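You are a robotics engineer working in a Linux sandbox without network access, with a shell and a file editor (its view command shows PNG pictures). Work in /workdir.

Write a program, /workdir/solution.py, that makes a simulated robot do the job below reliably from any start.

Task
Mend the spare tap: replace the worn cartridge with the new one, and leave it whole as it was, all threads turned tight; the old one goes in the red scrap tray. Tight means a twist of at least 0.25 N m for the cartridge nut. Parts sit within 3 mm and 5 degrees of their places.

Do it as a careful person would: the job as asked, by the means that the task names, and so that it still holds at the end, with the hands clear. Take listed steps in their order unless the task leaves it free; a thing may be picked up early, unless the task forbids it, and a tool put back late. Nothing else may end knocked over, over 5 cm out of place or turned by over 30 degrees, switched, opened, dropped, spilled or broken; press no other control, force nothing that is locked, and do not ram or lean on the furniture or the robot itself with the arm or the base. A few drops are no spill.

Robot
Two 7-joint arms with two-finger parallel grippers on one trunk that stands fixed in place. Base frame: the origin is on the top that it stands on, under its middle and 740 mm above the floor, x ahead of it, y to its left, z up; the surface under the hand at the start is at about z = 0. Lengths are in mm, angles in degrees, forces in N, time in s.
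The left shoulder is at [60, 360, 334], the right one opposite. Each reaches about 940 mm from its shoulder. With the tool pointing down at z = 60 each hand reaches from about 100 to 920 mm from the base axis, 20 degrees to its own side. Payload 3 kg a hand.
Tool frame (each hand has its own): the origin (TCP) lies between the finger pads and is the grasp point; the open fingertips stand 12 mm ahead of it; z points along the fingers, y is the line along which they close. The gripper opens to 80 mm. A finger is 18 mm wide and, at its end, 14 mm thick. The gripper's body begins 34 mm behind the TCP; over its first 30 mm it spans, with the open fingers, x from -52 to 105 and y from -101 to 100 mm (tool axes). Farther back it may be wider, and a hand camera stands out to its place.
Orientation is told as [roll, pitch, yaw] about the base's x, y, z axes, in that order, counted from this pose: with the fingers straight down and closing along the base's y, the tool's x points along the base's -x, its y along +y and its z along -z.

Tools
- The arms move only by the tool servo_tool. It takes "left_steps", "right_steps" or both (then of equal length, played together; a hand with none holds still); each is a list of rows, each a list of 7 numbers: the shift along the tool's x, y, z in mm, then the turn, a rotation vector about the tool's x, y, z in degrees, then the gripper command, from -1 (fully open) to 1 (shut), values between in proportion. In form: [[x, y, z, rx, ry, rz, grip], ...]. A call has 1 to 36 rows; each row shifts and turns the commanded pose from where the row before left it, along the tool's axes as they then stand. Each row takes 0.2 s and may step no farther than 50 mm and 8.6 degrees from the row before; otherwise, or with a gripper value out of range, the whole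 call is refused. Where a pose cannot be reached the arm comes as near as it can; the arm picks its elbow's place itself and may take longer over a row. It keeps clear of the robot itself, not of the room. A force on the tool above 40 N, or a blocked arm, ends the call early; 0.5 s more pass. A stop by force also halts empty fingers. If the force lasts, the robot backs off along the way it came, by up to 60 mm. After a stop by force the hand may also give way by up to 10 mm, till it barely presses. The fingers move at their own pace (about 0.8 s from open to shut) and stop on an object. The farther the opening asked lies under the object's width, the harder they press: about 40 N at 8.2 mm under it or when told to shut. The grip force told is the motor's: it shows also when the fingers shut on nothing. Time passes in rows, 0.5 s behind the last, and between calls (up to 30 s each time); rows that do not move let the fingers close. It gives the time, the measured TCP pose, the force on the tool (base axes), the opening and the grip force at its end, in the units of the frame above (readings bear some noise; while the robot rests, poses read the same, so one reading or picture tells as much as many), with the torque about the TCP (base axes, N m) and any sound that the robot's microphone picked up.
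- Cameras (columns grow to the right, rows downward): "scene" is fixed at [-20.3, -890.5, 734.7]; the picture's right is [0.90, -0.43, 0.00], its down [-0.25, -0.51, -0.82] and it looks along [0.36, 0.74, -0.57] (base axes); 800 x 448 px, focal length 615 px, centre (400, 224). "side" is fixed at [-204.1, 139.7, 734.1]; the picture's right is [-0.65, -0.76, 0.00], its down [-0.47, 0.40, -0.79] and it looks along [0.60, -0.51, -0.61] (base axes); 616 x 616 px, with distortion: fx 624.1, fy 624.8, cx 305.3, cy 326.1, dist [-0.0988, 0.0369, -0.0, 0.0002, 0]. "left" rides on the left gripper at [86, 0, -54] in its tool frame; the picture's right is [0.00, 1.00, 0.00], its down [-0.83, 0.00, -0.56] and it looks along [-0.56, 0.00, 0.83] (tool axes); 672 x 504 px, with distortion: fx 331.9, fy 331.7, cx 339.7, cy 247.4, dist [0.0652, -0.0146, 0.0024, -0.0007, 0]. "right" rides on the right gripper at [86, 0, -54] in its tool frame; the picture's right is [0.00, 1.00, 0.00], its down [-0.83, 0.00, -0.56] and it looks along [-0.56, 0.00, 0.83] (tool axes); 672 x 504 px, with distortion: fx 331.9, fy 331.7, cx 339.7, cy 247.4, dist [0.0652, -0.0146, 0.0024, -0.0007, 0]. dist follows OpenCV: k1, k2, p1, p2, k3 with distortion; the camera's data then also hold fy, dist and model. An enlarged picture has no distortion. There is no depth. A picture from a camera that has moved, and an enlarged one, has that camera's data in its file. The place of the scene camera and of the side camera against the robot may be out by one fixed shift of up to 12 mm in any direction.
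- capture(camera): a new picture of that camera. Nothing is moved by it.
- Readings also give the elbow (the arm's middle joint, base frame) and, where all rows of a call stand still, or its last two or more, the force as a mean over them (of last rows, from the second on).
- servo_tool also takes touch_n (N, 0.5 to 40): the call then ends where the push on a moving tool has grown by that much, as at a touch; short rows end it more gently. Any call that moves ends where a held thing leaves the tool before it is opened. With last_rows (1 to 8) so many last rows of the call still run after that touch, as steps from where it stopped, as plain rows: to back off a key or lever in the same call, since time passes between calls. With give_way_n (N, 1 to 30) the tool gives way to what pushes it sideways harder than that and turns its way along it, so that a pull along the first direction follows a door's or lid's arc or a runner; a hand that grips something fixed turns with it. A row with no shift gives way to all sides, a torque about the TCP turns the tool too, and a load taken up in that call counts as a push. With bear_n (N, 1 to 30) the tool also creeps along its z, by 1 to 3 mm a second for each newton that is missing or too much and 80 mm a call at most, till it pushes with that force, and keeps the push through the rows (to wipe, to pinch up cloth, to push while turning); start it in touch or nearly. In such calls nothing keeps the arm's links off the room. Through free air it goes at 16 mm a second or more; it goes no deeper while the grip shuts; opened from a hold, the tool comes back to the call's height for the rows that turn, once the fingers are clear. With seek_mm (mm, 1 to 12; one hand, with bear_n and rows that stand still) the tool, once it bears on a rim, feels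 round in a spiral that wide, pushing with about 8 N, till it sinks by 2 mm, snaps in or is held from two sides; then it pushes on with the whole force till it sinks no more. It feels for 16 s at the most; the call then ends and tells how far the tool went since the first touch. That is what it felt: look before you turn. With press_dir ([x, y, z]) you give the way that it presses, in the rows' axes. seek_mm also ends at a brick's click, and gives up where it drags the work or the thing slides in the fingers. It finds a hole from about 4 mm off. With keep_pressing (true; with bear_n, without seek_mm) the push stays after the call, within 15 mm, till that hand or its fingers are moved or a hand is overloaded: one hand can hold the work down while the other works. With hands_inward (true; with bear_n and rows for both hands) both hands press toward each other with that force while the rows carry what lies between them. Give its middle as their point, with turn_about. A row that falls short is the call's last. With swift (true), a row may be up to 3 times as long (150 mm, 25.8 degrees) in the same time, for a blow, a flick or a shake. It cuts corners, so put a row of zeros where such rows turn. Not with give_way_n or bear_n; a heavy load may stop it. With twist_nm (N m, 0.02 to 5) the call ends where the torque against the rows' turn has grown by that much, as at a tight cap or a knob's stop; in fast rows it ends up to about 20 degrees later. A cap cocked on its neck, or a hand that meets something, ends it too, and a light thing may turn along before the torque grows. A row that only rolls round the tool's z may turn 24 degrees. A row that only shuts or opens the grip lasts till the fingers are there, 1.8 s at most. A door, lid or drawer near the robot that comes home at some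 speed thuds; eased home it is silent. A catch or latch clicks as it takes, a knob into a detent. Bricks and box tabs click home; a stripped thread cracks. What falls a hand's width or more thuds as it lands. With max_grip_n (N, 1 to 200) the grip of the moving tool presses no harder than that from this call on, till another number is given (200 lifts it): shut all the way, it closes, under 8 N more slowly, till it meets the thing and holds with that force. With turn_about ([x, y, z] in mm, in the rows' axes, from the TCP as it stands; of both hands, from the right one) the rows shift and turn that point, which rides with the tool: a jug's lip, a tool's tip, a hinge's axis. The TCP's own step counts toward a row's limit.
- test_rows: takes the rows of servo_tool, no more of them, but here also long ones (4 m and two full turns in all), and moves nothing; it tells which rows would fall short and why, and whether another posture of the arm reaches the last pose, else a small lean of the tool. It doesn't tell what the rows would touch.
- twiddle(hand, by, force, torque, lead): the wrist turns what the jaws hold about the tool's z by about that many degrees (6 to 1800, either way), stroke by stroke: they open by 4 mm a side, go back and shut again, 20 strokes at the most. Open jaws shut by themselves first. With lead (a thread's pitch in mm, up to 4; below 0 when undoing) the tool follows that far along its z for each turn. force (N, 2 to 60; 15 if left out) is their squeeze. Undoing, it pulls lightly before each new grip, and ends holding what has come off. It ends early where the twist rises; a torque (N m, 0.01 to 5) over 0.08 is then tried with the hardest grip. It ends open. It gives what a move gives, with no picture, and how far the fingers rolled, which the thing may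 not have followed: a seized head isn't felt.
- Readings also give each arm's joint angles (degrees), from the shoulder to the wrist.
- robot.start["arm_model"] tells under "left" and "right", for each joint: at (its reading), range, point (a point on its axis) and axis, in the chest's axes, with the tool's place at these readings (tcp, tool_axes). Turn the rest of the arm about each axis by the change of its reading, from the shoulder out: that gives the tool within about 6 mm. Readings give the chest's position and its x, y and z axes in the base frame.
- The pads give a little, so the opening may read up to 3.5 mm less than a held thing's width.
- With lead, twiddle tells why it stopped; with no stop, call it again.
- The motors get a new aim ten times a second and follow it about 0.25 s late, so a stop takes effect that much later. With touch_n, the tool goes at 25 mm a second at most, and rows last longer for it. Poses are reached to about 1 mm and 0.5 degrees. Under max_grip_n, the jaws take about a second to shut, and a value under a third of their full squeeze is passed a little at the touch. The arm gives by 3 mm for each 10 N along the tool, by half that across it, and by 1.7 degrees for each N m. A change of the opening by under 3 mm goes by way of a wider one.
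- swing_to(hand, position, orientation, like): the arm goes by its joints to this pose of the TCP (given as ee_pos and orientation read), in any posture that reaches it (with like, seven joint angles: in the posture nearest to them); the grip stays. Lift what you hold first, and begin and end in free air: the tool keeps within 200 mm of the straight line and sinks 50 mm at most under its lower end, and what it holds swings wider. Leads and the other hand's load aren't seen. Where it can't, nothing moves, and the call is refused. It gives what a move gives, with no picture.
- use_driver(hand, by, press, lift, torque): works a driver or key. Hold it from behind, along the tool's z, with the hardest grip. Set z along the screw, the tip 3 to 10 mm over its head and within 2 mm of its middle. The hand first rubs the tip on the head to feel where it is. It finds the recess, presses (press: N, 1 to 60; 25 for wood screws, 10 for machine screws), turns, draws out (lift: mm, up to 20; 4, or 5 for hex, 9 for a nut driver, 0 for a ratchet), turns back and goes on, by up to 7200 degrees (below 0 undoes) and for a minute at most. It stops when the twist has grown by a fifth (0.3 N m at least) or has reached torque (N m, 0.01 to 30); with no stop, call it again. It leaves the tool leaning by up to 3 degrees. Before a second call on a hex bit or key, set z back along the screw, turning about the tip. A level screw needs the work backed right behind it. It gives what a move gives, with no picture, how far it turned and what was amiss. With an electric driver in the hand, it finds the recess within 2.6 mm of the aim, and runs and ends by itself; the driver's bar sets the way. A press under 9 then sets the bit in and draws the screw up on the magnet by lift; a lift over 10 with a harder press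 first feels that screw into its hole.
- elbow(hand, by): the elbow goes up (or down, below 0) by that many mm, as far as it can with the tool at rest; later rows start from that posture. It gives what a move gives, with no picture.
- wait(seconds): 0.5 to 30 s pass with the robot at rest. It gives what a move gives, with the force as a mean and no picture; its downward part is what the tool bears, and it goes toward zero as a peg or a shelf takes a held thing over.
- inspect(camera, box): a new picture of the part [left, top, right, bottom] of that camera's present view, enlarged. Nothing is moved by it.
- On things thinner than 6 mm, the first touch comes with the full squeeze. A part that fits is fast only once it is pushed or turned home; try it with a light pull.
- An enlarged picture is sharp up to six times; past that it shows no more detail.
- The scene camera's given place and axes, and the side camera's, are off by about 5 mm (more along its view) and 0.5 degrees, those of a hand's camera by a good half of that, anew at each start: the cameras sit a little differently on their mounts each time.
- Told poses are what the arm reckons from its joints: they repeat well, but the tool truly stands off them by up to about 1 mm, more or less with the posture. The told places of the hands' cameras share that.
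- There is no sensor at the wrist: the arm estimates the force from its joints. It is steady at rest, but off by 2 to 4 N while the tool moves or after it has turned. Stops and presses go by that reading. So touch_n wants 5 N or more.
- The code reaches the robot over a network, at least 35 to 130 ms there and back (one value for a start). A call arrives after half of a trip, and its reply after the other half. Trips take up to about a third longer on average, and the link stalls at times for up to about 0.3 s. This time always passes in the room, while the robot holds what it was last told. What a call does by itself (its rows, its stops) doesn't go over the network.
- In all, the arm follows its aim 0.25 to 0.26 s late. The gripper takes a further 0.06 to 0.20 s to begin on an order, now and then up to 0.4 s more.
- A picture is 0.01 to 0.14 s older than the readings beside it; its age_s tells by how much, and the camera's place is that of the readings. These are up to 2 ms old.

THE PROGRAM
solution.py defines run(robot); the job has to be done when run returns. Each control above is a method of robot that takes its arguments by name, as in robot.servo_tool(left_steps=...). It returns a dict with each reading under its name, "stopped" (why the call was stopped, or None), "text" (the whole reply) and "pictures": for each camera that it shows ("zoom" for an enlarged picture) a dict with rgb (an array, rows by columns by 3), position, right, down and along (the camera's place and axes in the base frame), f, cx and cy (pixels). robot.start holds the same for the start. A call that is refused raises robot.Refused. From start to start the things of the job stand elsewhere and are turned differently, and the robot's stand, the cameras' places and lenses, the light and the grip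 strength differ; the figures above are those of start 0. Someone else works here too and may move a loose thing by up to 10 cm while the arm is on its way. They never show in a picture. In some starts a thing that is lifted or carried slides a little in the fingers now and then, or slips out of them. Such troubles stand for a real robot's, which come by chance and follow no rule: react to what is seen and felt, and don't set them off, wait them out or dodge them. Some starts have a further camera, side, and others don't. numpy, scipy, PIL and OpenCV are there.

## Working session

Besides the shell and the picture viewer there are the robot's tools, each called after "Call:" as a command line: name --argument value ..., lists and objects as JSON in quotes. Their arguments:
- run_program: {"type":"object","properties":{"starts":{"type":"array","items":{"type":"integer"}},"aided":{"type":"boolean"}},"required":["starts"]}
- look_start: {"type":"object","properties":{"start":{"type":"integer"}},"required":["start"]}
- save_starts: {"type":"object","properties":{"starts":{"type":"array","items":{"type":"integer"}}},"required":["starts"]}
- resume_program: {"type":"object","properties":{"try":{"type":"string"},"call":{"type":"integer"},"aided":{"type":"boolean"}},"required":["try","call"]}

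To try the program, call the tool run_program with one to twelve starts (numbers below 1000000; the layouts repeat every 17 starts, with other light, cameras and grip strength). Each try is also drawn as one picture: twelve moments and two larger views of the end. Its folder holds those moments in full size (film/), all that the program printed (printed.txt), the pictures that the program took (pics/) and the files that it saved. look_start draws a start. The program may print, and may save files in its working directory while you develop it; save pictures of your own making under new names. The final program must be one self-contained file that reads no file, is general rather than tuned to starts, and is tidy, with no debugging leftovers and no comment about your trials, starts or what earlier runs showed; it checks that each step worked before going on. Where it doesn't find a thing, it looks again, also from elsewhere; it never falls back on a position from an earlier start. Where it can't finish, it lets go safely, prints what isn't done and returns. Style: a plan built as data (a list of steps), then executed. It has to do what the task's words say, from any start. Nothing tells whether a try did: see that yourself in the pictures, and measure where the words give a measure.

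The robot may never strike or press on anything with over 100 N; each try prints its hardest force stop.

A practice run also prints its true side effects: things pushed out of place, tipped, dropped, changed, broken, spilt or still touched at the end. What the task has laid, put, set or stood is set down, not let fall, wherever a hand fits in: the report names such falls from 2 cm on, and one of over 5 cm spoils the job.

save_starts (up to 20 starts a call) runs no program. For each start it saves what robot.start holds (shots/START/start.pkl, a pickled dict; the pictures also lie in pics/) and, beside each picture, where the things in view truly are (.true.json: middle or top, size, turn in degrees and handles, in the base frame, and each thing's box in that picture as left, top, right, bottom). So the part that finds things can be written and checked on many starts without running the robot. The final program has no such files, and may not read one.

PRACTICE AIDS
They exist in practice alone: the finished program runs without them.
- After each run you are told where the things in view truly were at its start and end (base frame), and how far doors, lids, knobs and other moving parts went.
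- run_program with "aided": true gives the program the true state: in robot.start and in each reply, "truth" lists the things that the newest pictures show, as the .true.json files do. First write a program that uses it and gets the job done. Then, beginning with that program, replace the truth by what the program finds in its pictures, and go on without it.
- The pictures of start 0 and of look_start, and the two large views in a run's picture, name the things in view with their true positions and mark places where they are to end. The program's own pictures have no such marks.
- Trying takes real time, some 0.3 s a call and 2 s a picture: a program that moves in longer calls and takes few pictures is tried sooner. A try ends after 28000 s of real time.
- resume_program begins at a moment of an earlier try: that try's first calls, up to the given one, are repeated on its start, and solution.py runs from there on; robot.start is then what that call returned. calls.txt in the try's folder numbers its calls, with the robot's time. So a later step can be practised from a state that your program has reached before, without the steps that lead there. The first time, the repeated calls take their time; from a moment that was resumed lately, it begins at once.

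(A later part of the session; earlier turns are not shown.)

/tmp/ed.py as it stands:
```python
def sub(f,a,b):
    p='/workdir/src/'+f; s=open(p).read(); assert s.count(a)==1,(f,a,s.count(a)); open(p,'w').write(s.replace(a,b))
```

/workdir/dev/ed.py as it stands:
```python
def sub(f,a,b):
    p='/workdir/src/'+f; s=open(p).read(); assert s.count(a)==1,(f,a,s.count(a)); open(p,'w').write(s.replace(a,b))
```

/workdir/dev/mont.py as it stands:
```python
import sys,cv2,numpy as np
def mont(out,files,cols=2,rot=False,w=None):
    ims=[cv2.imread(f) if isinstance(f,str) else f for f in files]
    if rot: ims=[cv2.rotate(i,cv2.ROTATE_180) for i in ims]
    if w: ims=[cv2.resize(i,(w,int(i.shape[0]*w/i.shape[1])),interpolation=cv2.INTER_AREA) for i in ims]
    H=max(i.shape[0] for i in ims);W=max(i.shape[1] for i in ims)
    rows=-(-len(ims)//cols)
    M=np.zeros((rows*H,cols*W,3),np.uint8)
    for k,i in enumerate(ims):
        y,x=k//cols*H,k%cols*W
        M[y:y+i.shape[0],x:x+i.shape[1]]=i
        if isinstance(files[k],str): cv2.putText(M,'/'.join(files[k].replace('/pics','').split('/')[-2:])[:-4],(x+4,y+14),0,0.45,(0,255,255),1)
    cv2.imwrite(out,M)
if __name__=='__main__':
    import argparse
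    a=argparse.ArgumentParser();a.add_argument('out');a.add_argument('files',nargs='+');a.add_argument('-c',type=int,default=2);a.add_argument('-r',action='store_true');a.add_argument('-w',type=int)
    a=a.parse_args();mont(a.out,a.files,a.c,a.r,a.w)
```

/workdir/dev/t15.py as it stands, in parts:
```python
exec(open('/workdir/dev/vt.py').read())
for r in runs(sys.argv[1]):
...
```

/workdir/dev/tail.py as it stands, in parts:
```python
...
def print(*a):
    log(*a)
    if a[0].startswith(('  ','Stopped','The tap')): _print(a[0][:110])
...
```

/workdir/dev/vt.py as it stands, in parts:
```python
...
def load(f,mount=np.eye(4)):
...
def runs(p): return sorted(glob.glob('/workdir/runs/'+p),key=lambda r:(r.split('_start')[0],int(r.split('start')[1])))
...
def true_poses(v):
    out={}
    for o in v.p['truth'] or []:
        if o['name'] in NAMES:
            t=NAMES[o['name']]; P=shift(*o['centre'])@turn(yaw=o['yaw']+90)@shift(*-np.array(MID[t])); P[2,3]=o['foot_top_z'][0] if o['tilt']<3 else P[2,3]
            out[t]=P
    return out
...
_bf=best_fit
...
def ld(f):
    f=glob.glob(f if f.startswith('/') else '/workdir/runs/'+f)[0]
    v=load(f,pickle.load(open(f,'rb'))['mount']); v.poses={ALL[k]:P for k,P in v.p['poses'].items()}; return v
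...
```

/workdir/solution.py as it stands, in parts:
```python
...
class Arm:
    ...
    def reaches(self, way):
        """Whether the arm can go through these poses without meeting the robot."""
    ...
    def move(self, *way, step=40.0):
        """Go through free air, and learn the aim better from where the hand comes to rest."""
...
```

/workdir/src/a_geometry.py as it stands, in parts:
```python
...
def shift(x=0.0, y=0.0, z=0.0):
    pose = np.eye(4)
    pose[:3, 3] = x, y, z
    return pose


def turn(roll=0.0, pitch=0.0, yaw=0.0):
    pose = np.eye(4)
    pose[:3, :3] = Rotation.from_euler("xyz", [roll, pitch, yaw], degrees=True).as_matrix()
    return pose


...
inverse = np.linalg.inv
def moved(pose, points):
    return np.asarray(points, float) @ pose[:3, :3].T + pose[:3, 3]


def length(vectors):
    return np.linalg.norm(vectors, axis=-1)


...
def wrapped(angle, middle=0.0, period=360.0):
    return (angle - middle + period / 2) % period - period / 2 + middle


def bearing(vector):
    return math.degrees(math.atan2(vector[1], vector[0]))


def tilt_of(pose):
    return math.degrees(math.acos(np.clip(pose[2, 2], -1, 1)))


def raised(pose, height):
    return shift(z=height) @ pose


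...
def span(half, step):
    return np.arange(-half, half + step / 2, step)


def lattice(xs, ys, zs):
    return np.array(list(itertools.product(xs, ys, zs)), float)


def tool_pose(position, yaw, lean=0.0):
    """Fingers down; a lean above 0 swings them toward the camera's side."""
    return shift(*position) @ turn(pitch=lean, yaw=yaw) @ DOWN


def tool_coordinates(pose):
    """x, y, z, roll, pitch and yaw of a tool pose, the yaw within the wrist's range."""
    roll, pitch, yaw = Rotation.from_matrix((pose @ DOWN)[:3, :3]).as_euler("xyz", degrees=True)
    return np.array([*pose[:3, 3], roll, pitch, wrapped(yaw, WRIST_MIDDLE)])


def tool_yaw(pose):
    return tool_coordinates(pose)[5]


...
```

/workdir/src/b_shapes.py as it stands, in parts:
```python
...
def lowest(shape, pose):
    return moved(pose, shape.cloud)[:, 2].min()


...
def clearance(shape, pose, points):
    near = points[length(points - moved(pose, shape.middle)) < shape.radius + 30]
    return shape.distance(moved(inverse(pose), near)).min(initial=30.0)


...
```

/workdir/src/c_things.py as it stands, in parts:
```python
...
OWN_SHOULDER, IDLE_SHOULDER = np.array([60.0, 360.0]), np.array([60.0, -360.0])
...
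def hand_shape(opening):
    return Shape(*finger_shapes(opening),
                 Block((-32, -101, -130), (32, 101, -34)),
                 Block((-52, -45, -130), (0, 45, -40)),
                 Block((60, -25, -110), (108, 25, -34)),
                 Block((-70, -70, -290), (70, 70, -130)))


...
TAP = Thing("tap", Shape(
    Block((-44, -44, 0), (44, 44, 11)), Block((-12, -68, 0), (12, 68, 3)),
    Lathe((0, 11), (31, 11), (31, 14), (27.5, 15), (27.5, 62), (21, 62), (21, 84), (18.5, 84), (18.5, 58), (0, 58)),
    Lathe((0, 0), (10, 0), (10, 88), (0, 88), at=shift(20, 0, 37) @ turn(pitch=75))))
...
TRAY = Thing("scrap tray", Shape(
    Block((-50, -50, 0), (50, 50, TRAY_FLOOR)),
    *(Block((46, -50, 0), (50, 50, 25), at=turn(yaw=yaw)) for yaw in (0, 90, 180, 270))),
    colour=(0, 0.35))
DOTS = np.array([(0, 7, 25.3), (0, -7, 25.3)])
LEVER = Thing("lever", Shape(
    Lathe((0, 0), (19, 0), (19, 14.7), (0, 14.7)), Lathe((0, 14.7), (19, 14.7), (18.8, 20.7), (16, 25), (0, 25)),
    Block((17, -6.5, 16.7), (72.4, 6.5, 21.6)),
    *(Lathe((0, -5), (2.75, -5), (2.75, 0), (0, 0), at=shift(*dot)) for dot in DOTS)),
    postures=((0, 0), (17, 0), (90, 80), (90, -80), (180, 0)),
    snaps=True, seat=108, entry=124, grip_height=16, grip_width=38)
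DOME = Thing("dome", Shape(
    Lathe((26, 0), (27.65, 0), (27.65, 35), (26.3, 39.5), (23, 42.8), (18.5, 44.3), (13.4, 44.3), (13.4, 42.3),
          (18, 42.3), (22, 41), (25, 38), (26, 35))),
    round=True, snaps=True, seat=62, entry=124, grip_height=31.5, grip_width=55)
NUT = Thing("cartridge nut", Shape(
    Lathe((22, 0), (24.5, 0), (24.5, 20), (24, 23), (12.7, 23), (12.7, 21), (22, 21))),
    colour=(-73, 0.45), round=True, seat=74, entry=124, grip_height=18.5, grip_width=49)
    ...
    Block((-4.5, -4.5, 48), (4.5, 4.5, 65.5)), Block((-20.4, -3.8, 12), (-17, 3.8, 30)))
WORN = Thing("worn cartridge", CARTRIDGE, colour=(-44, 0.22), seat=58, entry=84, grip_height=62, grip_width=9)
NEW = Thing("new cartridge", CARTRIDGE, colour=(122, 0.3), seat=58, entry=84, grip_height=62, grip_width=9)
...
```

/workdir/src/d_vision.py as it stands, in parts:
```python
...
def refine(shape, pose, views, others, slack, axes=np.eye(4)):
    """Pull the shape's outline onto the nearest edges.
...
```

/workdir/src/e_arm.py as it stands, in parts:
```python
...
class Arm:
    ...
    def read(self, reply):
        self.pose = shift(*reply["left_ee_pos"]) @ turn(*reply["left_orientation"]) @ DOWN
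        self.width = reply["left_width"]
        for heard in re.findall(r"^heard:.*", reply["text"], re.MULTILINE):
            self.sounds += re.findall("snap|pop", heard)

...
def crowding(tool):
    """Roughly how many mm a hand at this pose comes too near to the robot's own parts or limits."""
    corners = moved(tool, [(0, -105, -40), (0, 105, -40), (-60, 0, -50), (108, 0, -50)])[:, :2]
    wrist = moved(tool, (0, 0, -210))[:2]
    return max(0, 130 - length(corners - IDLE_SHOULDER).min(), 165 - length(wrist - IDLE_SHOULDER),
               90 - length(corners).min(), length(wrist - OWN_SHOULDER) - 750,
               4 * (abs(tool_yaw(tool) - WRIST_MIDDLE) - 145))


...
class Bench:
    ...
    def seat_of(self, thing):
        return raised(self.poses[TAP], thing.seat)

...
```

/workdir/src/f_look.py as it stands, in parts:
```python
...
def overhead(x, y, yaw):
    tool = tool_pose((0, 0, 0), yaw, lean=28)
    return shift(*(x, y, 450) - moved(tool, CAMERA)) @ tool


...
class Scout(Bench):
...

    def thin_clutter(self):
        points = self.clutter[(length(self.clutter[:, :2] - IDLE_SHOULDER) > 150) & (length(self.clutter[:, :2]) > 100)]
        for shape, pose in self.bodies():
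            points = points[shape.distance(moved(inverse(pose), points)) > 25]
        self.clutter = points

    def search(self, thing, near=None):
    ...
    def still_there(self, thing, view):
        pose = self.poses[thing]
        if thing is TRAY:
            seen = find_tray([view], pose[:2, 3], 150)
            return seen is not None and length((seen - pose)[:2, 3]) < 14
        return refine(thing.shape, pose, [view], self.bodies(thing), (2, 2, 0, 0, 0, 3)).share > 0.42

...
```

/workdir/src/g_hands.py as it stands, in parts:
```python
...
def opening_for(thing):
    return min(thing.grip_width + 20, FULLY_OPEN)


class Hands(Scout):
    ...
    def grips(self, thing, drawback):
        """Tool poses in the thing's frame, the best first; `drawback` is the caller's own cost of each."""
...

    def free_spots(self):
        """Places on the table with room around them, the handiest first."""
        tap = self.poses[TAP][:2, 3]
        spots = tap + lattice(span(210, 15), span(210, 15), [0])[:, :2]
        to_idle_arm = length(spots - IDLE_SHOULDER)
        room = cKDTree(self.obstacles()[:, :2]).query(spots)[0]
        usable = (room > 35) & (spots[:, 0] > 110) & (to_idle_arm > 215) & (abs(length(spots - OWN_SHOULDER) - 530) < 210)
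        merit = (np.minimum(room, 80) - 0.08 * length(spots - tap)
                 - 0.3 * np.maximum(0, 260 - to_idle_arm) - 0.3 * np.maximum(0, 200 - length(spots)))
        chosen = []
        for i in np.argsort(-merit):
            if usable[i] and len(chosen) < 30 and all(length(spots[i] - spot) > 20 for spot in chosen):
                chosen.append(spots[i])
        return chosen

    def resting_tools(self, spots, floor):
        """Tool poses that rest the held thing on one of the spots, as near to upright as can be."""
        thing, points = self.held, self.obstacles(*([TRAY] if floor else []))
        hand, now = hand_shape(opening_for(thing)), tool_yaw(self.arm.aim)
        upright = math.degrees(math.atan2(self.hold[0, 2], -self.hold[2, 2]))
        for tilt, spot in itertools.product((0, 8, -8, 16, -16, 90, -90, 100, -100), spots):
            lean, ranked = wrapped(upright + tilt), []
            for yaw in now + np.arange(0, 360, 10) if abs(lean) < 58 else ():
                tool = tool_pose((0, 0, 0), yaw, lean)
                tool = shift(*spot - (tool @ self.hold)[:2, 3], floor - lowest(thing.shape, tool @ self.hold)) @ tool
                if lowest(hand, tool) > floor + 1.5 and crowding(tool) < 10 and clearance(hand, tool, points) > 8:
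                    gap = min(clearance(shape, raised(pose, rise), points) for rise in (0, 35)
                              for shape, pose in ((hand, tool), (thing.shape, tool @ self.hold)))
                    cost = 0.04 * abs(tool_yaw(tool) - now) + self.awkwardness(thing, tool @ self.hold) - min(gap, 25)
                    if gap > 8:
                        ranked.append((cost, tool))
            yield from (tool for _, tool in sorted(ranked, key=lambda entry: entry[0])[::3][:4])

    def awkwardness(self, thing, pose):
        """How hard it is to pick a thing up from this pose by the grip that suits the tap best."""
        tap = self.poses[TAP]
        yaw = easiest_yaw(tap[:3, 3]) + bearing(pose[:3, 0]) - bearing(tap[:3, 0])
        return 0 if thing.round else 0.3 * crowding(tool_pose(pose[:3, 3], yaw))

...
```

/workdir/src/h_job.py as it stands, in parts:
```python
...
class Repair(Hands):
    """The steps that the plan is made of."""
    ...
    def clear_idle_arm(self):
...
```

View /workdir/my/b2.png

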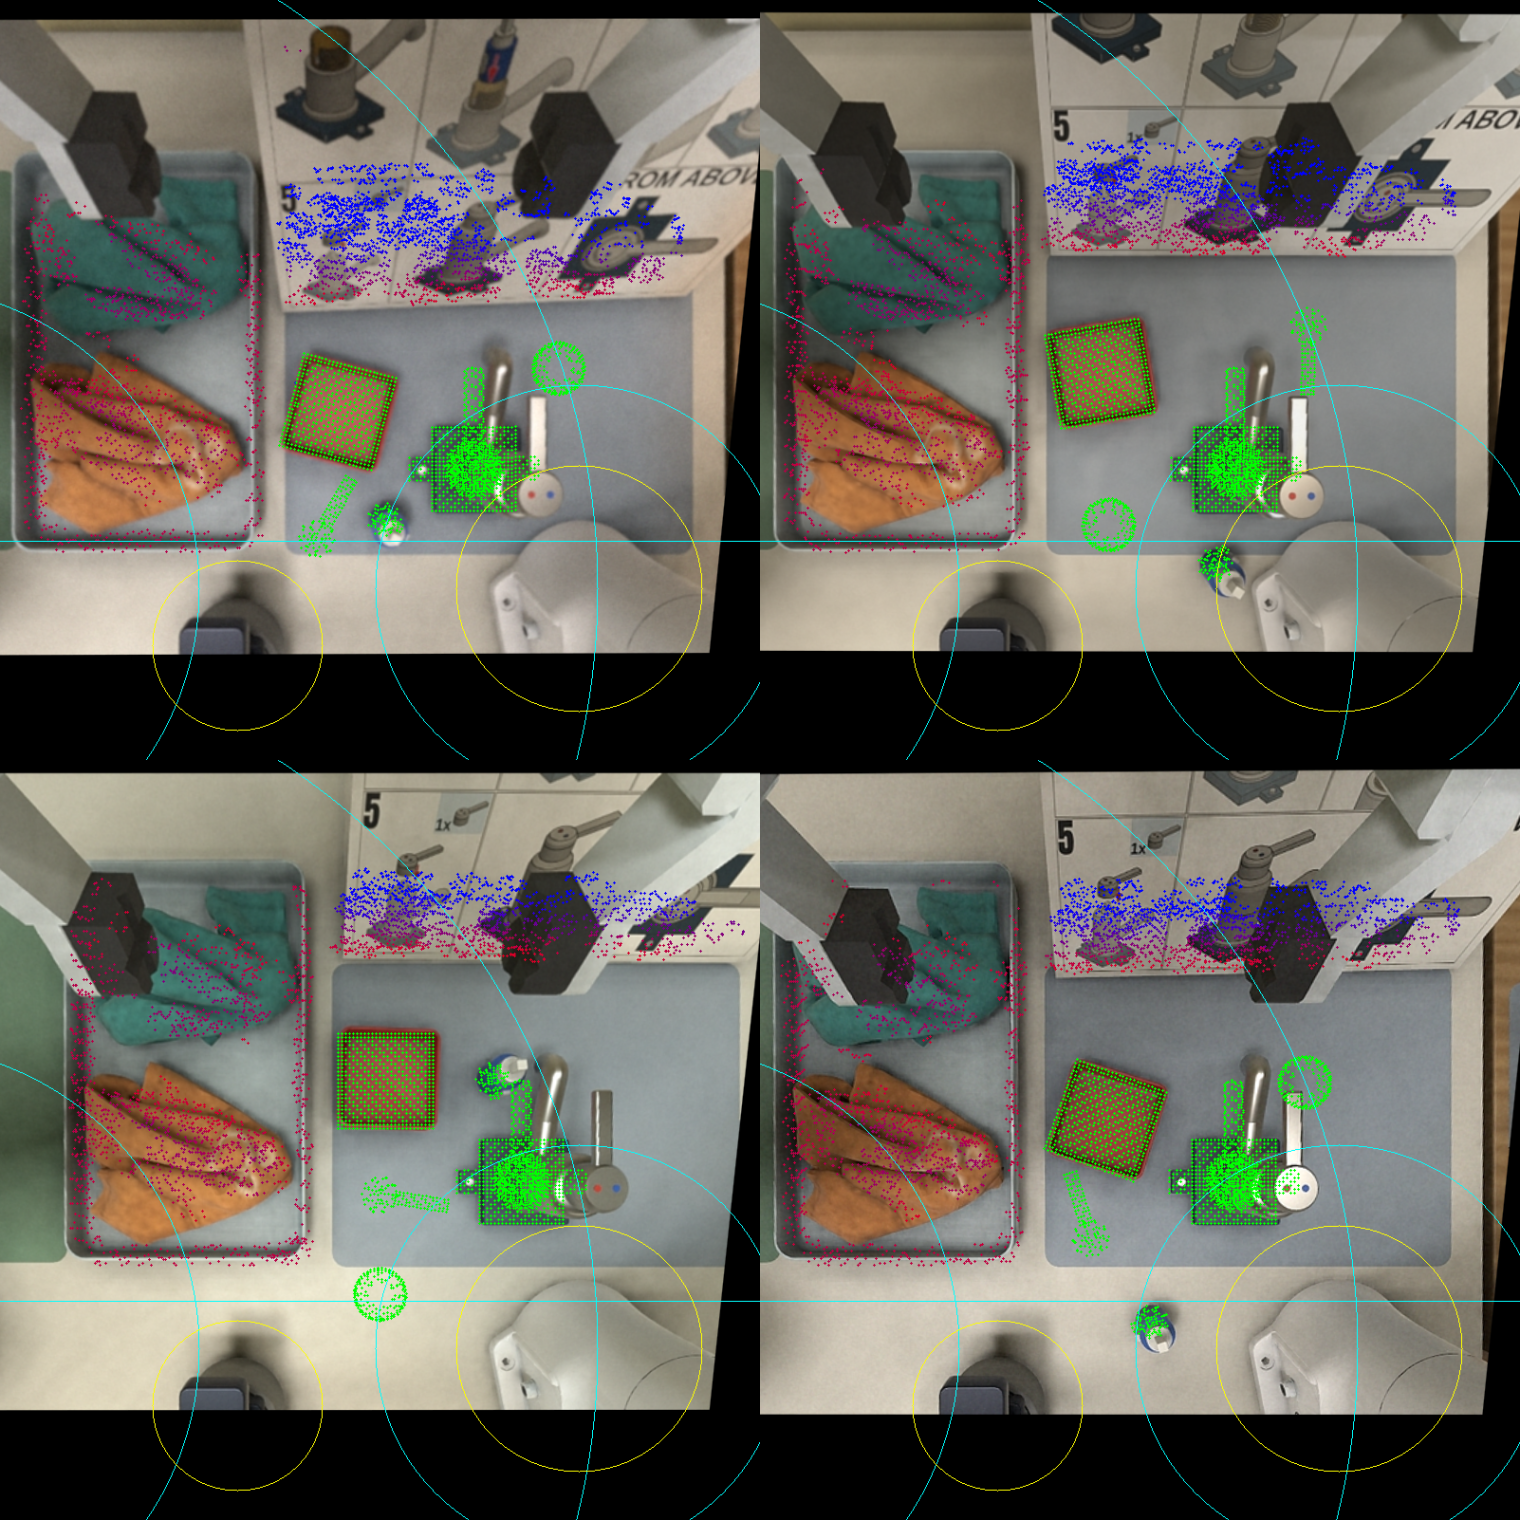

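```bash
cd /workdir && cat > /tmp/e1.py <<'EOF'
exec(open('/workdir/dev/ed.py').read())
sub('c_things.py','colour=(0, 0.35))','colour=(8, 0.27))')
sub('c_things.py','colour=(-44, 0.22)','colour=(-42, 0.09)')
sub('f_look.py','.share > 0.42','.share > 0.28')
s=open('/workdir/src/g_hands.py').read()
a=s.index('    def free_spots'); b=s.index('    def awkwardness')
s=s[:a]+'''    def free_spots(self):
        """Places on the table with room around them, the handiest first."""
        tap = self.poses[TAP][:2, 3]
        spots = tap + lattice(span(220, 10), span(220, 10), [0])[:, :2]
        to_trunk, to_idle_arm, to_own_arm = (length(spots - part) for part in ((0, 0), IDLE_SHOULDER, OWN_SHOULDER))
        room = cKDTree(self.obstacles()[:, :2]).query(spots)[0]
        usable = (room > 32) & (spots[:, 0] > 70) & (to_trunk > 130) & (to_idle_arm > 200) & (abs(to_own_arm - 550) < 230)
        strain = np.maximum(0, [260 - to_idle_arm, 200 - to_trunk, 130 - spots[:, 0], 2 * (to_own_arm - 720)]).sum(axis=0)
        chosen = []
        for i in np.argsort(0.08 * length(spots - tap) + 0.3 * strain - np.minimum(room, 70)):
            if usable[i] and len(chosen) < 60 and all(length(spots[i] - spot) > 15 for spot in chosen):
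                chosen.append(spots[i])
        return chosen

    def resting_tools(self, spots, floor):
        """Tool poses that rest the held thing on one of the spots, as near to upright and with as much room as can be."""
        thing, obstacles = self.held, self.obstacles(*([TRAY] if floor else []))
        hand, now = hand_shape(opening_for(thing)), tool_yaw(self.arm.aim)
        upright = math.degrees(math.atan2(self.hold[0, 2], -self.hold[2, 2]))
        wishes = [(0, 9)] + [(tilt, 4) for tilt in (0, 8, -8, 16, -16, 90, -90, 100, -100)]
        for (tilt, margin), spot in itertools.product(wishes, spots):
            lean, points, ranked = wrapped(upright + tilt), obstacles[length(obstacles[:, :2] - spot) < 260], []
            for yaw in now + np.arange(0, 360, 10) if abs(lean) < 58 else ():
                tool = tool_pose((0, 0, 0), yaw, lean)
                tool = shift(*spot - (tool @ self.hold)[:2, 3], floor - lowest(thing.shape, tool @ self.hold)) @ tool
                riders = [(thing.shape, tool @ self.hold), (hand, tool)]
                if (crowding(tool) < 10 and lowest(hand, tool) > floor + 1.5
                        and all(clearance(shape, raised(pose, rise), points) > margin for rise in (0, 35) for shape, pose in riders)):
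                    gap = min(25, *(clearance(shape, pose, points) for shape, pose in riders))
                    ranked.append((0.04 * abs(tool_yaw(tool) - now) + self.awkwardness(thing, tool @ self.hold) - gap, tool))
            yield from (tool for _, tool in sorted(ranked, key=lambda entry: entry[0])[::3][:3])

'''+s[b:]
open('/workdir/src/g_hands.py','w').write(s)
sub('e_arm.py','length(wrist - OWN_SHOULDER) - 750','length(wrist - OWN_SHOULDER) - 772')
EOF
python3 /tmp/e1.py; cat > dev/t16.py <<'EOF'
import glob,pickle,sys,types,time
src=''.join(open(f).read() for f in sorted(glob.glob('/workdir/src/[a-h]_*.py')))
exec(compile(src,'src','exec'))
np.set_printoptions(precision=0,suppress=True,linewidth=180)
T={t.name:t for t in (TAP,TRAY,LEVER,DOME,NUT,WORN,NEW)}
def bench(r):
    p=pickle.load(open(sorted(glob.glob(r+'/v*confirm_lever*'))[0],'rb'))
    h=Repair.__new__(Repair); h.poses={T[k]:v for k,v in p['poses'].items()}; h.clutter=np.load(r+'/clutter.npy'); h.held=None
    h.arm=types.SimpleNamespace(aim=p['tool'],reaches=lambda w:True); return h,p
if __name__=='__main__':
  for r in sorted(glob.glob('/workdir/runs/'+sys.argv[1])):
    h,p=bench(r); out=[]; t0=time.time()
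    for t in (LEVER,DOME,NUT,WORN):
        P=h.poses.pop(t); h.held=t; h.hold=inverse(tool_pose(moved(P,(0,0,t.grip_height)),tool_yaw(p['tool'])))@P
        sp,fl=(h.free_spots(),0.) if t is not WORN else ([h.poses[TRAY][:2,3]],4.)
        tool=next(h.resting_tools(sp,fl),None)
        if tool is None: out.append(t.name+' NONE'); break
        out.append('%s gap %d'%(tool_coordinates(tool)[[0,1,4,5]],clearance(hand_shape(opening_for(t)),tool,h.obstacles()))); h.poses[t]=tool@h.hold
    else:
      h.held=None
      for t in (NEW,NUT,DOME,LEVER):
        g=next(h.grips(t,lambda g:0),None); out.append('NOGRIP' if g is None else 'l%d'%(180-tilt_of(g)+.1))
        P=h.poses.pop(t); h.held,h.hold=t,inverse(g); out.append('r' if next(h.resting_tools(h.free_spots(),0.),None) is not None else 'NOREST'); h.held=None; h.poses[t]=h.seat_of(t)
    print(r[-7:],*out,'%.0fs'%(time.time()-t0),flush=True)
EOF
python3 dev/t16.py '020*' & python3 dev/t16.py '019*'; wait
```

```text
_start1 [ 325. -301.   -0. -245.] gap 24 [ 175.  -81.   -0. -115.] gap 24 [ 395. -251.   -0.    5.] gap 16 [ 356. -112.   -0.  -45.] gap 30 l0 r l0 r l0 r l0 r 4s
start17 [ 216. -150.   -0. -235.] gap 18 [ 126. -150.   -0. -135.] gap 29 [ 276. -390.   -0. -245.] gap 14 [ 342. -156.   -0. -135.] gap 30 l0 r l0 r l0 r l0 r 7s
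start19 [215. -89.  -0. -45.] gap 26 [ 355. -309.   -0. -245.] gap 16 [ 145. -149.    0.  -15.] gap 26 [420. -56.  -0. -45.] gap 30 l0 r l0 r l0 r l0 r 3s
start16 [ 166. -111.   -0. -220.] gap 14 [ 346. -301.    0.   -0.] gap 15 [ 116. -161.   -0. -100.] gap 13 [ 286. -108.    0. -180.] gap 30 l0 r l0 r l0 r l0 r 8s
start20 [ 215. -139.   -0.   -5.] gap 18 [135. -99.  -0. -65.] gap 29 [ 395.  -79.   -0. -105.] gap 11 [ 406. -178.   -0.  -55.] gap 25 l0 r l0 r l0 r l0 r 3s
start21 [175. -80.  -0. -85.] gap 13 [ 125. -150.   -0.    5.] gap 29 [195. -20.  -0. -75.] gap 13 [296. -76.  -0. -55.] gap 25 l0 r l0 r l0 r l0 r 4s
start22 [ 395. -121.   -0.  -95.] gap 18 [ 395. -281.   -0. -255.] gap 20 [ 165. -121.   -0.  -85.] gap 18 [278. -60.  -0. -45.] gap 30 l0 r l0 r l0 r l0 r 4s
start23 [ 355. -309.    0. -235.] gap 14 [ 175. -159.   -0.  -35.] gap 24 [395. -69.  -0.  -5.] gap 10 [284. -58.   0. -45.] gap 30 l0 r l0 r l0 r l0 r 5s
start24 [ 225. -159.   -0. -135.] gap 19 [ 445. -259.   -0.   -5.] gap 11 [ 155.  -89.   -0. -105.] gap 12 [ 370. -180.   -0.  -45.] gap 29 l0 r l0 r l0 r l0 r 3s
start25 [ 175. -120.   -0. -165.] gap 23 [ 395. -280.   -0. -255.] gap 20 [ 315. -330.   -0. -105.] gap 11 [394. -84.  -0. -45.] gap 30 l0 r l0 r l0 r l0 r 3s
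start28 [ 325. -299.   -0. -245.] gap 24 [ 395. -139.   -0.    5.] gap 20 [ 165.  -89.   -0. -115.] gap 10 [278. -46.   0. -45.] gap 30 l0 r l0 r l0 r l0 r 4s
start30 [ 276. -340.    0. -230.] gap 11 [ 146.  -80.    0. -230.] gap 10 [  76. -120.   -0.  -20.] gap 7 [ 240. -113.    8. -130.] gap 16 l0 r l0 r l0 r l0 r 11s
start31 [216. -89.   0. -10.] gap 18 [ 396. -279.   -0. -260.] gap 21 [ 146. -149.    0.    0.] gap 30 [ 392. -122.    0.    0.] gap 30 l0 r l0 r l0 r l0 r 3s
start32 [ 165. -119.   -0. -125.] gap 16 [ 395. -179.   -0.    5.] gap 28 [ 345. -329.   -0. -255.] gap 17 [ 300. -114.    0.  -15.] gap 30 l0 r l0 r l0 r l0 r 4s
```

```bash
cd /workdir && cat > /tmp/v.py <<'EOF'
import sys; sys.path.insert(0,'/workdir/dev')
from t16 import *
from mont import mont
ims=[]
for r in sorted(glob.glob('/workdir/runs/020*')):
    h,p=bench(r); im=np.full((620,900,3),255,np.uint8); px=lambda q:(int(300-q[1]),int(680-q[0]))
    for q in h.clutter: cv2.circle(im,px(q),2,(int(min(255,max(0,q[2]*2))),0,int(max(0,255-q[2]*2))),-1)
    for t,P in h.poses.items():
        for q in moved(P,t.shape.cloud)[::3]: cv2.circle(im,px(q),1,(0,200,0),-1)
    cv2.putText(im,r[-7:],(700,600),0,1,(0,0,0),2); cv2.rectangle(im,(0,0),(899,619),0,2); ims.append(im)
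    if '30' in r[-2:]: print(h.clutter[length(h.clutter[:,:2]-(244,-107))<70])
mont('/workdir/my/b3.png',ims,3,w=530)
EOF
python3 /tmp/v.py
```

```text
[[275. -62. 256.]
 [276. -62. 256.]
 [277. -60. 256.]]
```

View /workdir/my/b3.png

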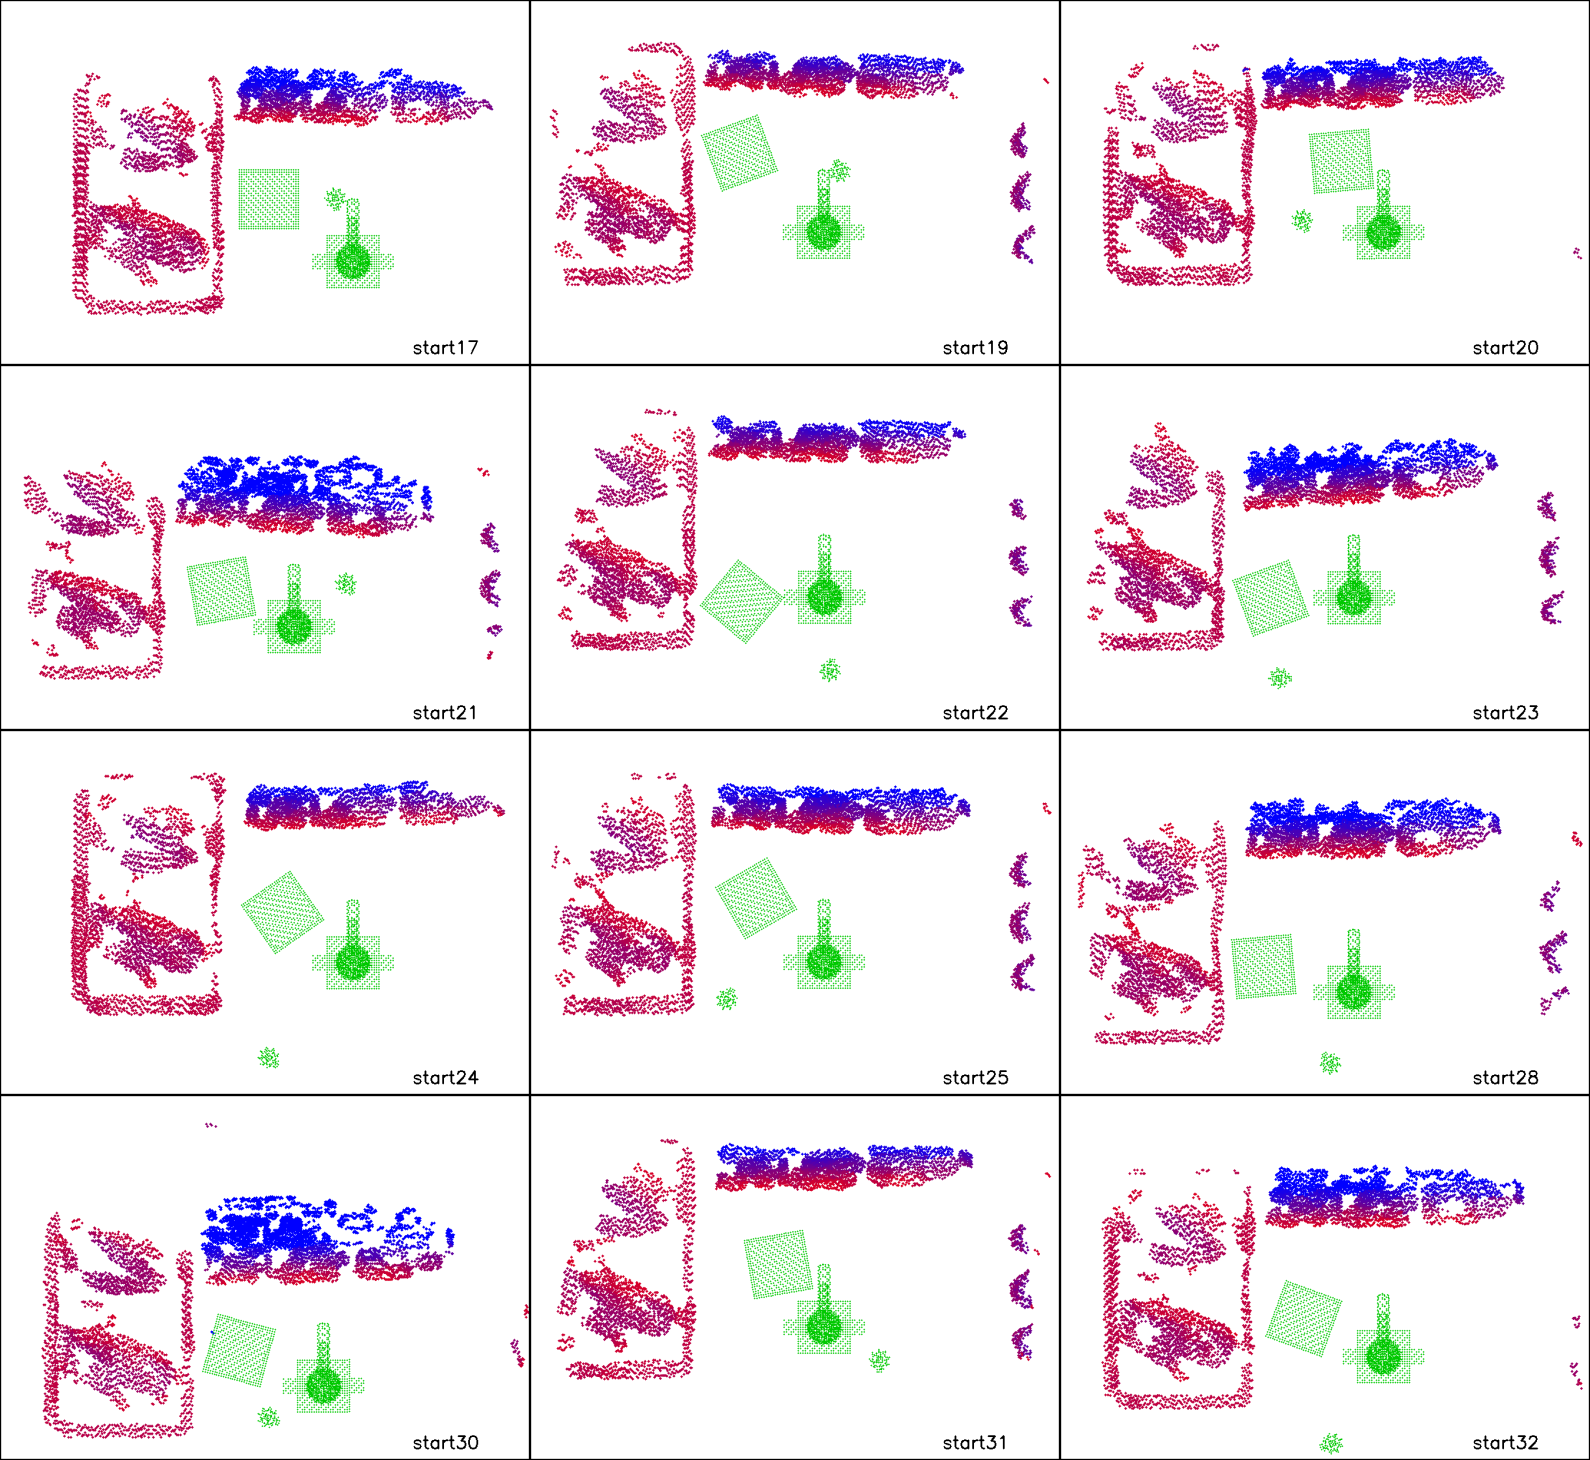

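```bash
cd /workdir && cat > /tmp/e1.py <<'EOF'
exec(open('/workdir/dev/ed.py').read())
sub('f_look.py','''    def thin_clutter(self):
''','''    def thin_clutter(self):
        """Drop the points on the robot and on known things, and stray specks in the air."""
''')
sub('f_look.py','''        self.clutter = points
''','''        self.clutter = points[cKDTree(points).query_ball_point(points, 50, return_length=True) > points[:, 2] / 8]
''')
EOF
python3 /tmp/e1.py; sed -i "s/h.held=None$/h.held=None; h.thin_clutter()/" dev/t16.py; sed -n '8p' dev/t16.py; sed -i "s/^      h.held=None; h.thin_clutter()/      h.held=None/" dev/t16.py; python3 dev/t16.py '020_start30'; cat > dev/t17.py <<'EOF'
exec(open('/workdir/dev/vt.py').read())
for r in runs(sys.argv[1]):
    F=sorted(glob.glob(r+'/v*examine_new*')); groups=[]
    for f in F:
        n=int(f.split('/v')[-1][:3])
        if groups and n==groups[-1][-1][0]+1 and len(groups[-1])<3: groups[-1].append((n,f))
        else: groups.append([(n,f)])
    for g in groups:
        V=[ld(f) for _,f in g]; tp=[true_poses(v).get(NEW) for v in V]
        if any(p is None for p in tp) or length(tp[0][:3,3]-tp[-1][:3,3])>2: print(r[-7:],'moved/hidden'); continue
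        oth=[(t.shape,P) for t,P in V[0].poses.items() if t is not NEW]
        base=_bf(NEW.shape,[tp[0]],lattice(span(3,1.5),span(3,1.5),[0]),V,oth,(3,3,3,8,8,8),np.eye(4))
        fits=[refine(NEW.shape,base.pose@turn(yaw=a),V,oth,(3,3,3,8,8,8)) for a in (0,90,180,270)]
        print(r[-7:],[round(bearing(moved(inverse(tp[0]),v.eye))) for v in V],'%.2f'%fits[0].share,[round(x.evidence-fits[0].evidence) for x in fits[1:]])
EOF
python3 dev/t17.py '0[12][09]_*'
```

```text
    h=Repair.__new__(Repair); h.poses={T[k]:v for k,v in p['poses'].items()}; h.clutter=np.load(r+'/clutter.npy'); h.held=None; h.thin_clutter()
start30 [ 276. -340.    0. -230.] gap 11 [ 146.  -80.    0. -230.] gap 10 [  76. -120.   -0.  -20.] gap 7 [ 246. -106.    0. -180.] gap 30 l0 r l0 r l0 r l0 r 11s
_start1 [76, -29, -131] 0.85 [-64, -48, -52]
start16 [-95, -121] 0.90 [-57, -39, -44]
start17 [110, 14, -88] 0.84 [-52, -48, -46]
start17 [43, -57, -131] 0.86 [-30, -42, -44]
start19 [-71, -176, 76] 0.83 [-28, -43, -33]
start20 [174, -62, -109] 0.85 [-88, -79, -68]
start20 [122, 22, -78] 0.89 [-49, -51, -65]
start21 [82, -12, -117] 0.83 [-46, -51, -56]
start22 [-62, -106, -175] 0.88 [-83, -89, -80]
start23 [90, -36, -114] 0.92 [-59, -47, -48]
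start24 [113, 28, -59] 0.89 [-30, -39, -40]
start25 [13, -93, 168] 0.91 [-50, -67, -65]
start28 [-53, -139, 133] 0.90 [-78, -64, -61]
start30 [83, 1, -80] 0.78 [-22, -35, -32]
start31 [95, 27, -14] 0.90 [-26, -24, -39]
start32 [-116, 152, 68] 0.87 [-38, -73, -49]
```

```bash
cd /workdir && cat > /tmp/v.py <<'EOF'
import sys; sys.path.insert(0,'/workdir/dev')
from t16 import *
h,p=bench('/workdir/runs/020_start30')
for t in (LEVER,DOME,NUT): h.poses.pop(t)
ob=h.obstacles(); ob=ob[ob[:,2]<260][::2]
ys=np.arange(-30,-421,-15)
print('     '+''.join('%4d'%-y for y in ys))
for t in (NUT,DOME):
  hand=hand_shape(opening_for(t))
  for x in range(345,40,-15):
    row=''
    for y in ys:
        pts=ob[length(ob[:,:2]-(x,y))<125]; own=clearance(t.shape,shift(x,y),pts); best=-9
        if own>2:
            for yaw in range(-260,31,10):
                tool=tool_pose((x,y,t.grip_height),yaw)
                if crowding(tool)<10: best=max(best,min(own,clearance(hand,tool,pts)))
        row+='%4d'%best if best>1 else '   .'
    if row.strip(' .'): print('%4d '%x+row)
  print()
EOF
python3 /tmp/v.py
```

```text
       30  45  60  75  90 105 120 135 150 165 180 195 210 225 240 255 270 285 300 315 330 345 360 375 390 405 420
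 330    2   .   .   .   .   .   .   .   2   2   2   2   2   .   .   .   .   .   3   3   6   5   6   .   .   .   .
 315    5   .   .   .   .   .   .   .   .   3   1   .   .   .   .   .   .   .   .   2   7   5   8  14   .   .   .
 300    3   .   .   .   .   .   .   .   .   .   .   .   .   .   .   .   .   .   .   .   3   7  13  17   .   .   .
 285    .   .   .   .   .   .   .   .   .   .   .   .   .   .   .   .   .   .   .   .   4   6  11  21   .   .   .
 270    .   .   .   .   .   .   .   .   .   .   .   .   .   .   .   .   .   .   .   .   4  17  17  17  30   .   .
 255    .   .   .   .   .   .   .   .   .   .   .   .   .   .   .   .   .   .   .   .   .  11  22  30  30   .   .
 240    .   .   .   .   .   .   .   .   .   .   .   .   .   .   .   .   .   .   .   .   .   .  13  28  30   .   .
 225    .   .   .   .   .   .   .   .   .   .   .   .   .   .   .   .   .   .   .   .   .   .   3  17  30   .   .
 165    3   .   .   1   3   2   .   .   .   .   .   .   .   .   .   .   .   .   .   .   .   .   .   .   .   .   .
 150    6   .   3   4   3   2   .   .   .   .   .   .   .   .   .   .   .   .   .   .   .   .   .   .   .   .   .
 135    4   .  10  10   7   3   .   .   .   .   .   .   .   .   .   .   .   .   .   .   .   .   .   .   .   .   .
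 120    .   .   5  16   9   5   .   .   .   .   .   .   .   .   .   .   .   .   .   .   .   .   .   .   .   .   .
 105    6   1   .  16  10   5   2   .   .   .   .   .   .   .   .   .   .   .   .   .   .   .   .   .   .   .   .
  90    .   .   .   3   7   8   5   4   .   .   .   .   .   .   .   .   .   .   .   .   .   .   .   .   .   .   .
  75    .   .   .  16  16   7   8   5   6   5   2   .   .   .   .   .   .   .   .   .   .   .   .   .   .   .   .
  60    .   .   .   .   9   .  17  16   8  11  14   .   .   .   .   .   .   .   .   .   .   .   .   .   .   .   .
  45    .   .   .   .   .  17  22  27  23  20  22  19   .   .   .   .   .   .   .   .   .   .   .   .   .   .   .

 330    .   .   .   .   .   3   4   6   6   7   .   2   4   3   1   1   2   3   3   3   8   8   8   .   .   .   .
 315    .   .   .   .   .   .   .   .   .   2   4   2   2   .   .   .   .   2   4   9  10   8  10  19   .   .   .
 300    .   .   .   .   .   .   .   .   .   .   .   .   .   .   .   .   .   .   1   2   6   8  13  19   .   .   .
 285    .   .   .   .   .   .   .   .   .   .   .   .   1   .   .   .   .   .   2   6  11  14  13  23   .   .   .
 270    .   .   .   .   .   .   .   .   .   .   .   2   .   .   .   .   .   .   .   1  11  21  22  22  30   .   .
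 255    .   .   .   .   .   .   .   .   .   .   .   .   .   .   .   .   .   .   .   .   2  13  24  30  30   .   .
 240    .   .   .   .   .   .   .   .   .   .   .   .   .   .   .   .   .   .   .   .   .   .  15  29  30   .   .
 225    .   .   .   .   .   .   .   .   .   .   .   .   .   .   .   .   .   .   .   .   .   2   7  20  30   .   .
 165    .   .   2   3   3   .   .   .   .   .   .   .   .   .   .   .   .   .   .   .   .   .   .   .   .   .   .
 150    .   .   6   8   4   3   .   .   .   .   .   .   .   .   .   .   .   .   .   .   .   .   .   .   .   .   .
 135    .   .   7  17  10   4   .   .   .   .   .   .   .   .   .   .   .   .   .   .   .   .   .   .   .   .   .
 120    .   .   6  21  12   6   .   .   .   .   .   .   .   .   .   .   .   .   .   .   .   .   .   .   .   .   .
 105    .   .   3  22  14   9   .   .   .   .   .   .   .   .   .   .   .   .   .   .   .   .   .   .   .   .   .
  90    .   .   3   5  11  13   9   .   .   .   .   .   .   .   .   .   .   .   .   .   .   .   .   .   .   .   .
  75    .   .   .  25  18  12  13  10   9   8   5   .   .   .   .   .   .   .   .   .   .   .   .   .   .   .   .
  60    .   .   .   .  14   3  24  20  13  17  16   3   .   .   .   .   .   .   .   .   .   .   .   .   .   .   .
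  45    .   .   .   .   .  29  30  30  28  26  28  21   .   .   .   .   .   .   .   .   .   .   .   .   .   .   .
```

```bash
cd /workdir && cat > dev/exp_reach.py <<'EOF'


def run(robot):
    import pickle
    j=Repair(robot); j.clear_idle_arm(); arm=j.arm
    arm.move(overhead(310,-150,0)); arm.move(tool_pose((200,-230,300),-130)); arm.move(tool_pose((200,-230,200),-130))
    spots=[(x,y) for x in (230,270,320) for y in (-350,-375,-400,-425,-450)]+[(400,-380),(400,-420),(480,-330)]+[(x,y) for x in (20,50,80,110) for y in (-75,-105,-135,-165,-195)]+[(130,0),(130,-40),(130,60),(180,100)]
    out={}
    for s in spots:
        row=''
        for yaw in range(-270,46,20):
            t=tool_pose((*s,15),yaw); ok=arm.reaches([raised(t,150),t]); out[s,yaw]=ok
            row+=('#' if crowding(t)<10 else '+') if ok else ('x' if crowding(t)<10 else '.')
        print(s,row)
    pickle.dump(out,open('reach.pkl','wb'))
EOF
cat src/[a-h]_*.py dev/exp_reach.py > solution.py
```

```text
(no output)
```

Call:
run_program --starts '[30]' --aided true

```text
start 30: the program ran to its end; ended at 113 s after 677 calls; force stops 0; side effects: none; picture: runs/023_start30/film.png
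truly, at the start (base frame, mm): new cartridge middle [131.0, -156.0, 33.0], turned -28.0 degrees; tap dome middle [185.0, -250.0, 84.0], turned -90.0 degrees; spare tap lever middle [213.0, -250.0, 121.0], turned -90.0 degrees; red scrap tray top [244.0, -107.0, 4.0], turned 75.0 degrees; pink baby bottle middle [340.0, -601.0, 53.0], turned -105.0 degrees; leaflet middle [454.0, -254.0, 133.0], turned -88.0 degrees; teal baby t-shirt middle [389.0, 98.0, 25.0], its own corners (two of the hem, then the upper outer ends) [[440.0, 158.0, 6.0], [434.0, 133.0, 5.0], [473.0, 80.0, 9.0], [373.0, 136.0, 10.0]], the middle of its top edge [341.0, 92.0, 9.0], 29% lying open; leaflet middle [524.0, -836.0, 133.0], turned -90.0 degrees; laundry tray middle [305.0, 95.0, 18.0], turned -90.0 degrees
truly, at the end (base frame, mm): new cartridge middle [131.0, -156.0, 33.0], turned -28.0 degrees; tap dome middle [185.0, -250.0, 84.0], turned -90.0 degrees; spare tap lever middle [213.0, -250.0, 121.0], turned -90.0 degrees; red scrap tray top [244.0, -107.0, 4.0], turned 75.0 degrees; scrap tray middle [244.0, -107.0, 13.0], turned -105.0 degrees; leaflet middle [454.0, -254.0, 133.0], turned -88.0 degrees; orange baby t-shirt middle [215.0, 108.0, 23.0], its own corners (two of the hem, then the upper outer ends) [[218.0, 94.0, 9.0], [225.0, 112.0, 5.0], [157.0, 169.0, 5.0], [295.0, 114.0, 5.0]], the middle of its top edge [203.0, 9.0, 6.0], 29% lying open; laundry tray middle [305.0, 95.0, 18.0], turned -90.0 degrees; yellow baby bottle middle [160.0, -601.0, 53.0], turned -70.0 degrees; teal baby t-shirt middle [389.0, 98.0, 25.0], its own corners (two of the hem, then the upper outer ends) [[440.0, 158.0, 6.0], [434.0, 133.0, 5.0], [473.0, 80.0, 9.0], [373.0, 136.0, 10.0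]], the middle of its top edge [341.0, 92.0, 9.0], 29% lying open; pink baby bottle middle [340.0, -601.0, 53.0], turned -105.0 degrees
(230, -350) ...x+++.........
(230, -375) ..x...x....x....
(230, -400) ..x..xx........x
(230, -425) ................
(230, -450) ................
(270, -350) ++#######++##..#
(270, -375) .#######++###.+#
(270, -400) ................
(270, -425) ................
(270, -450) ................
(320, -350) +###############
(320, -375) +###############
(320, -400) ................
(320, -425) ................
(320, -450) ................
(400, -380) ................
(400, -420) ................
(480, -330) ................
(20, -75) ................
(20, -105) ++++...++...+...
(20, -135) ..xx..+#+..+#...
(20, -165) ...x...##++#x...
(20, -195) ........x.......
(50, -75) ++++.....+......
(50, -105) +++++...#+..+...
(50, -135) +###++++#+++#+..
(50, -165) ..xx...##++#x...
(50, -195) .......x+++x....
(80, -75) ++++++...++..+..
(80, -105) +++##+..+#..+#..
(80, -135) +####+++##++##..
(80, -165) ..x...+###+#....
(80, -195) .......#+++.....
(110, -75) +#++##+.+++..+#.
(110, -105) +#####+++#+++##.
(110, -135) +#####++###+###+
(110, -165) .##..+######..+#
(110, -195) ......x+++#.....
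(130, 0) .+##++##+.+#+..+
(130, -40) +##++##+++#+..+#
(130, 60) +++######+++##++
(180, 100) .xxxxxxxxxxxxxx#
```

```bash
cd /workdir && cat > /tmp/v.py <<'EOF'
import sys; sys.path.insert(0,'/workdir/dev')
from t16 import *
D=pickle.load(open('/workdir/runs/023_start30/reach.pkl','rb')); R=[]
for (s,yaw),ok in D.items():
    if s[1]==100 or yaw==-270: continue
    tool=tool_pose((*s,15),yaw)
    c=moved(tool,[(0,-105,-40),(0,105,-40),(-60,0,-50),(108,0,-50)])[:,:2]; w=tool[:2,3]
    R.append((ok,length(c-IDLE_SHOULDER).min(),length(w-IDLE_SHOULDER),length(c).min(),length(w-OWN_SHOULDER)))
R=np.array(R); res=[]
for a,b,c in itertools.product(range(70,135,10),range(140,200,10),range(30,95,10)):
    p=(R[:,1]>a)&(R[:,2]>b)&(R[:,3]>c)&(R[:,4]<782); fn=((R[:,0]>0)&~p).sum(); fp=((R[:,0]==0)&p).sum(); res.append((2*fn+fp,a,b,c,fn,fp))
print(np.array(sorted(res)[:6]), [r for r in res if r[1:4]==(120,150,80)], R[:,0].sum())
EOF
python3 /tmp/v.py
```

```text
[[ 91 110 180  40  24  43]
 [ 91 110 190  40  24  43]
 [ 93 110 170  40  17  59]
 [ 97 100 180  40  21  55]
 [ 97 100 190  40  21  55]
 [ 97 110 140  40  14  69]] [(np.int64(238), 120, 150, 80, np.int64(109), np.int64(20))] 243.0
```

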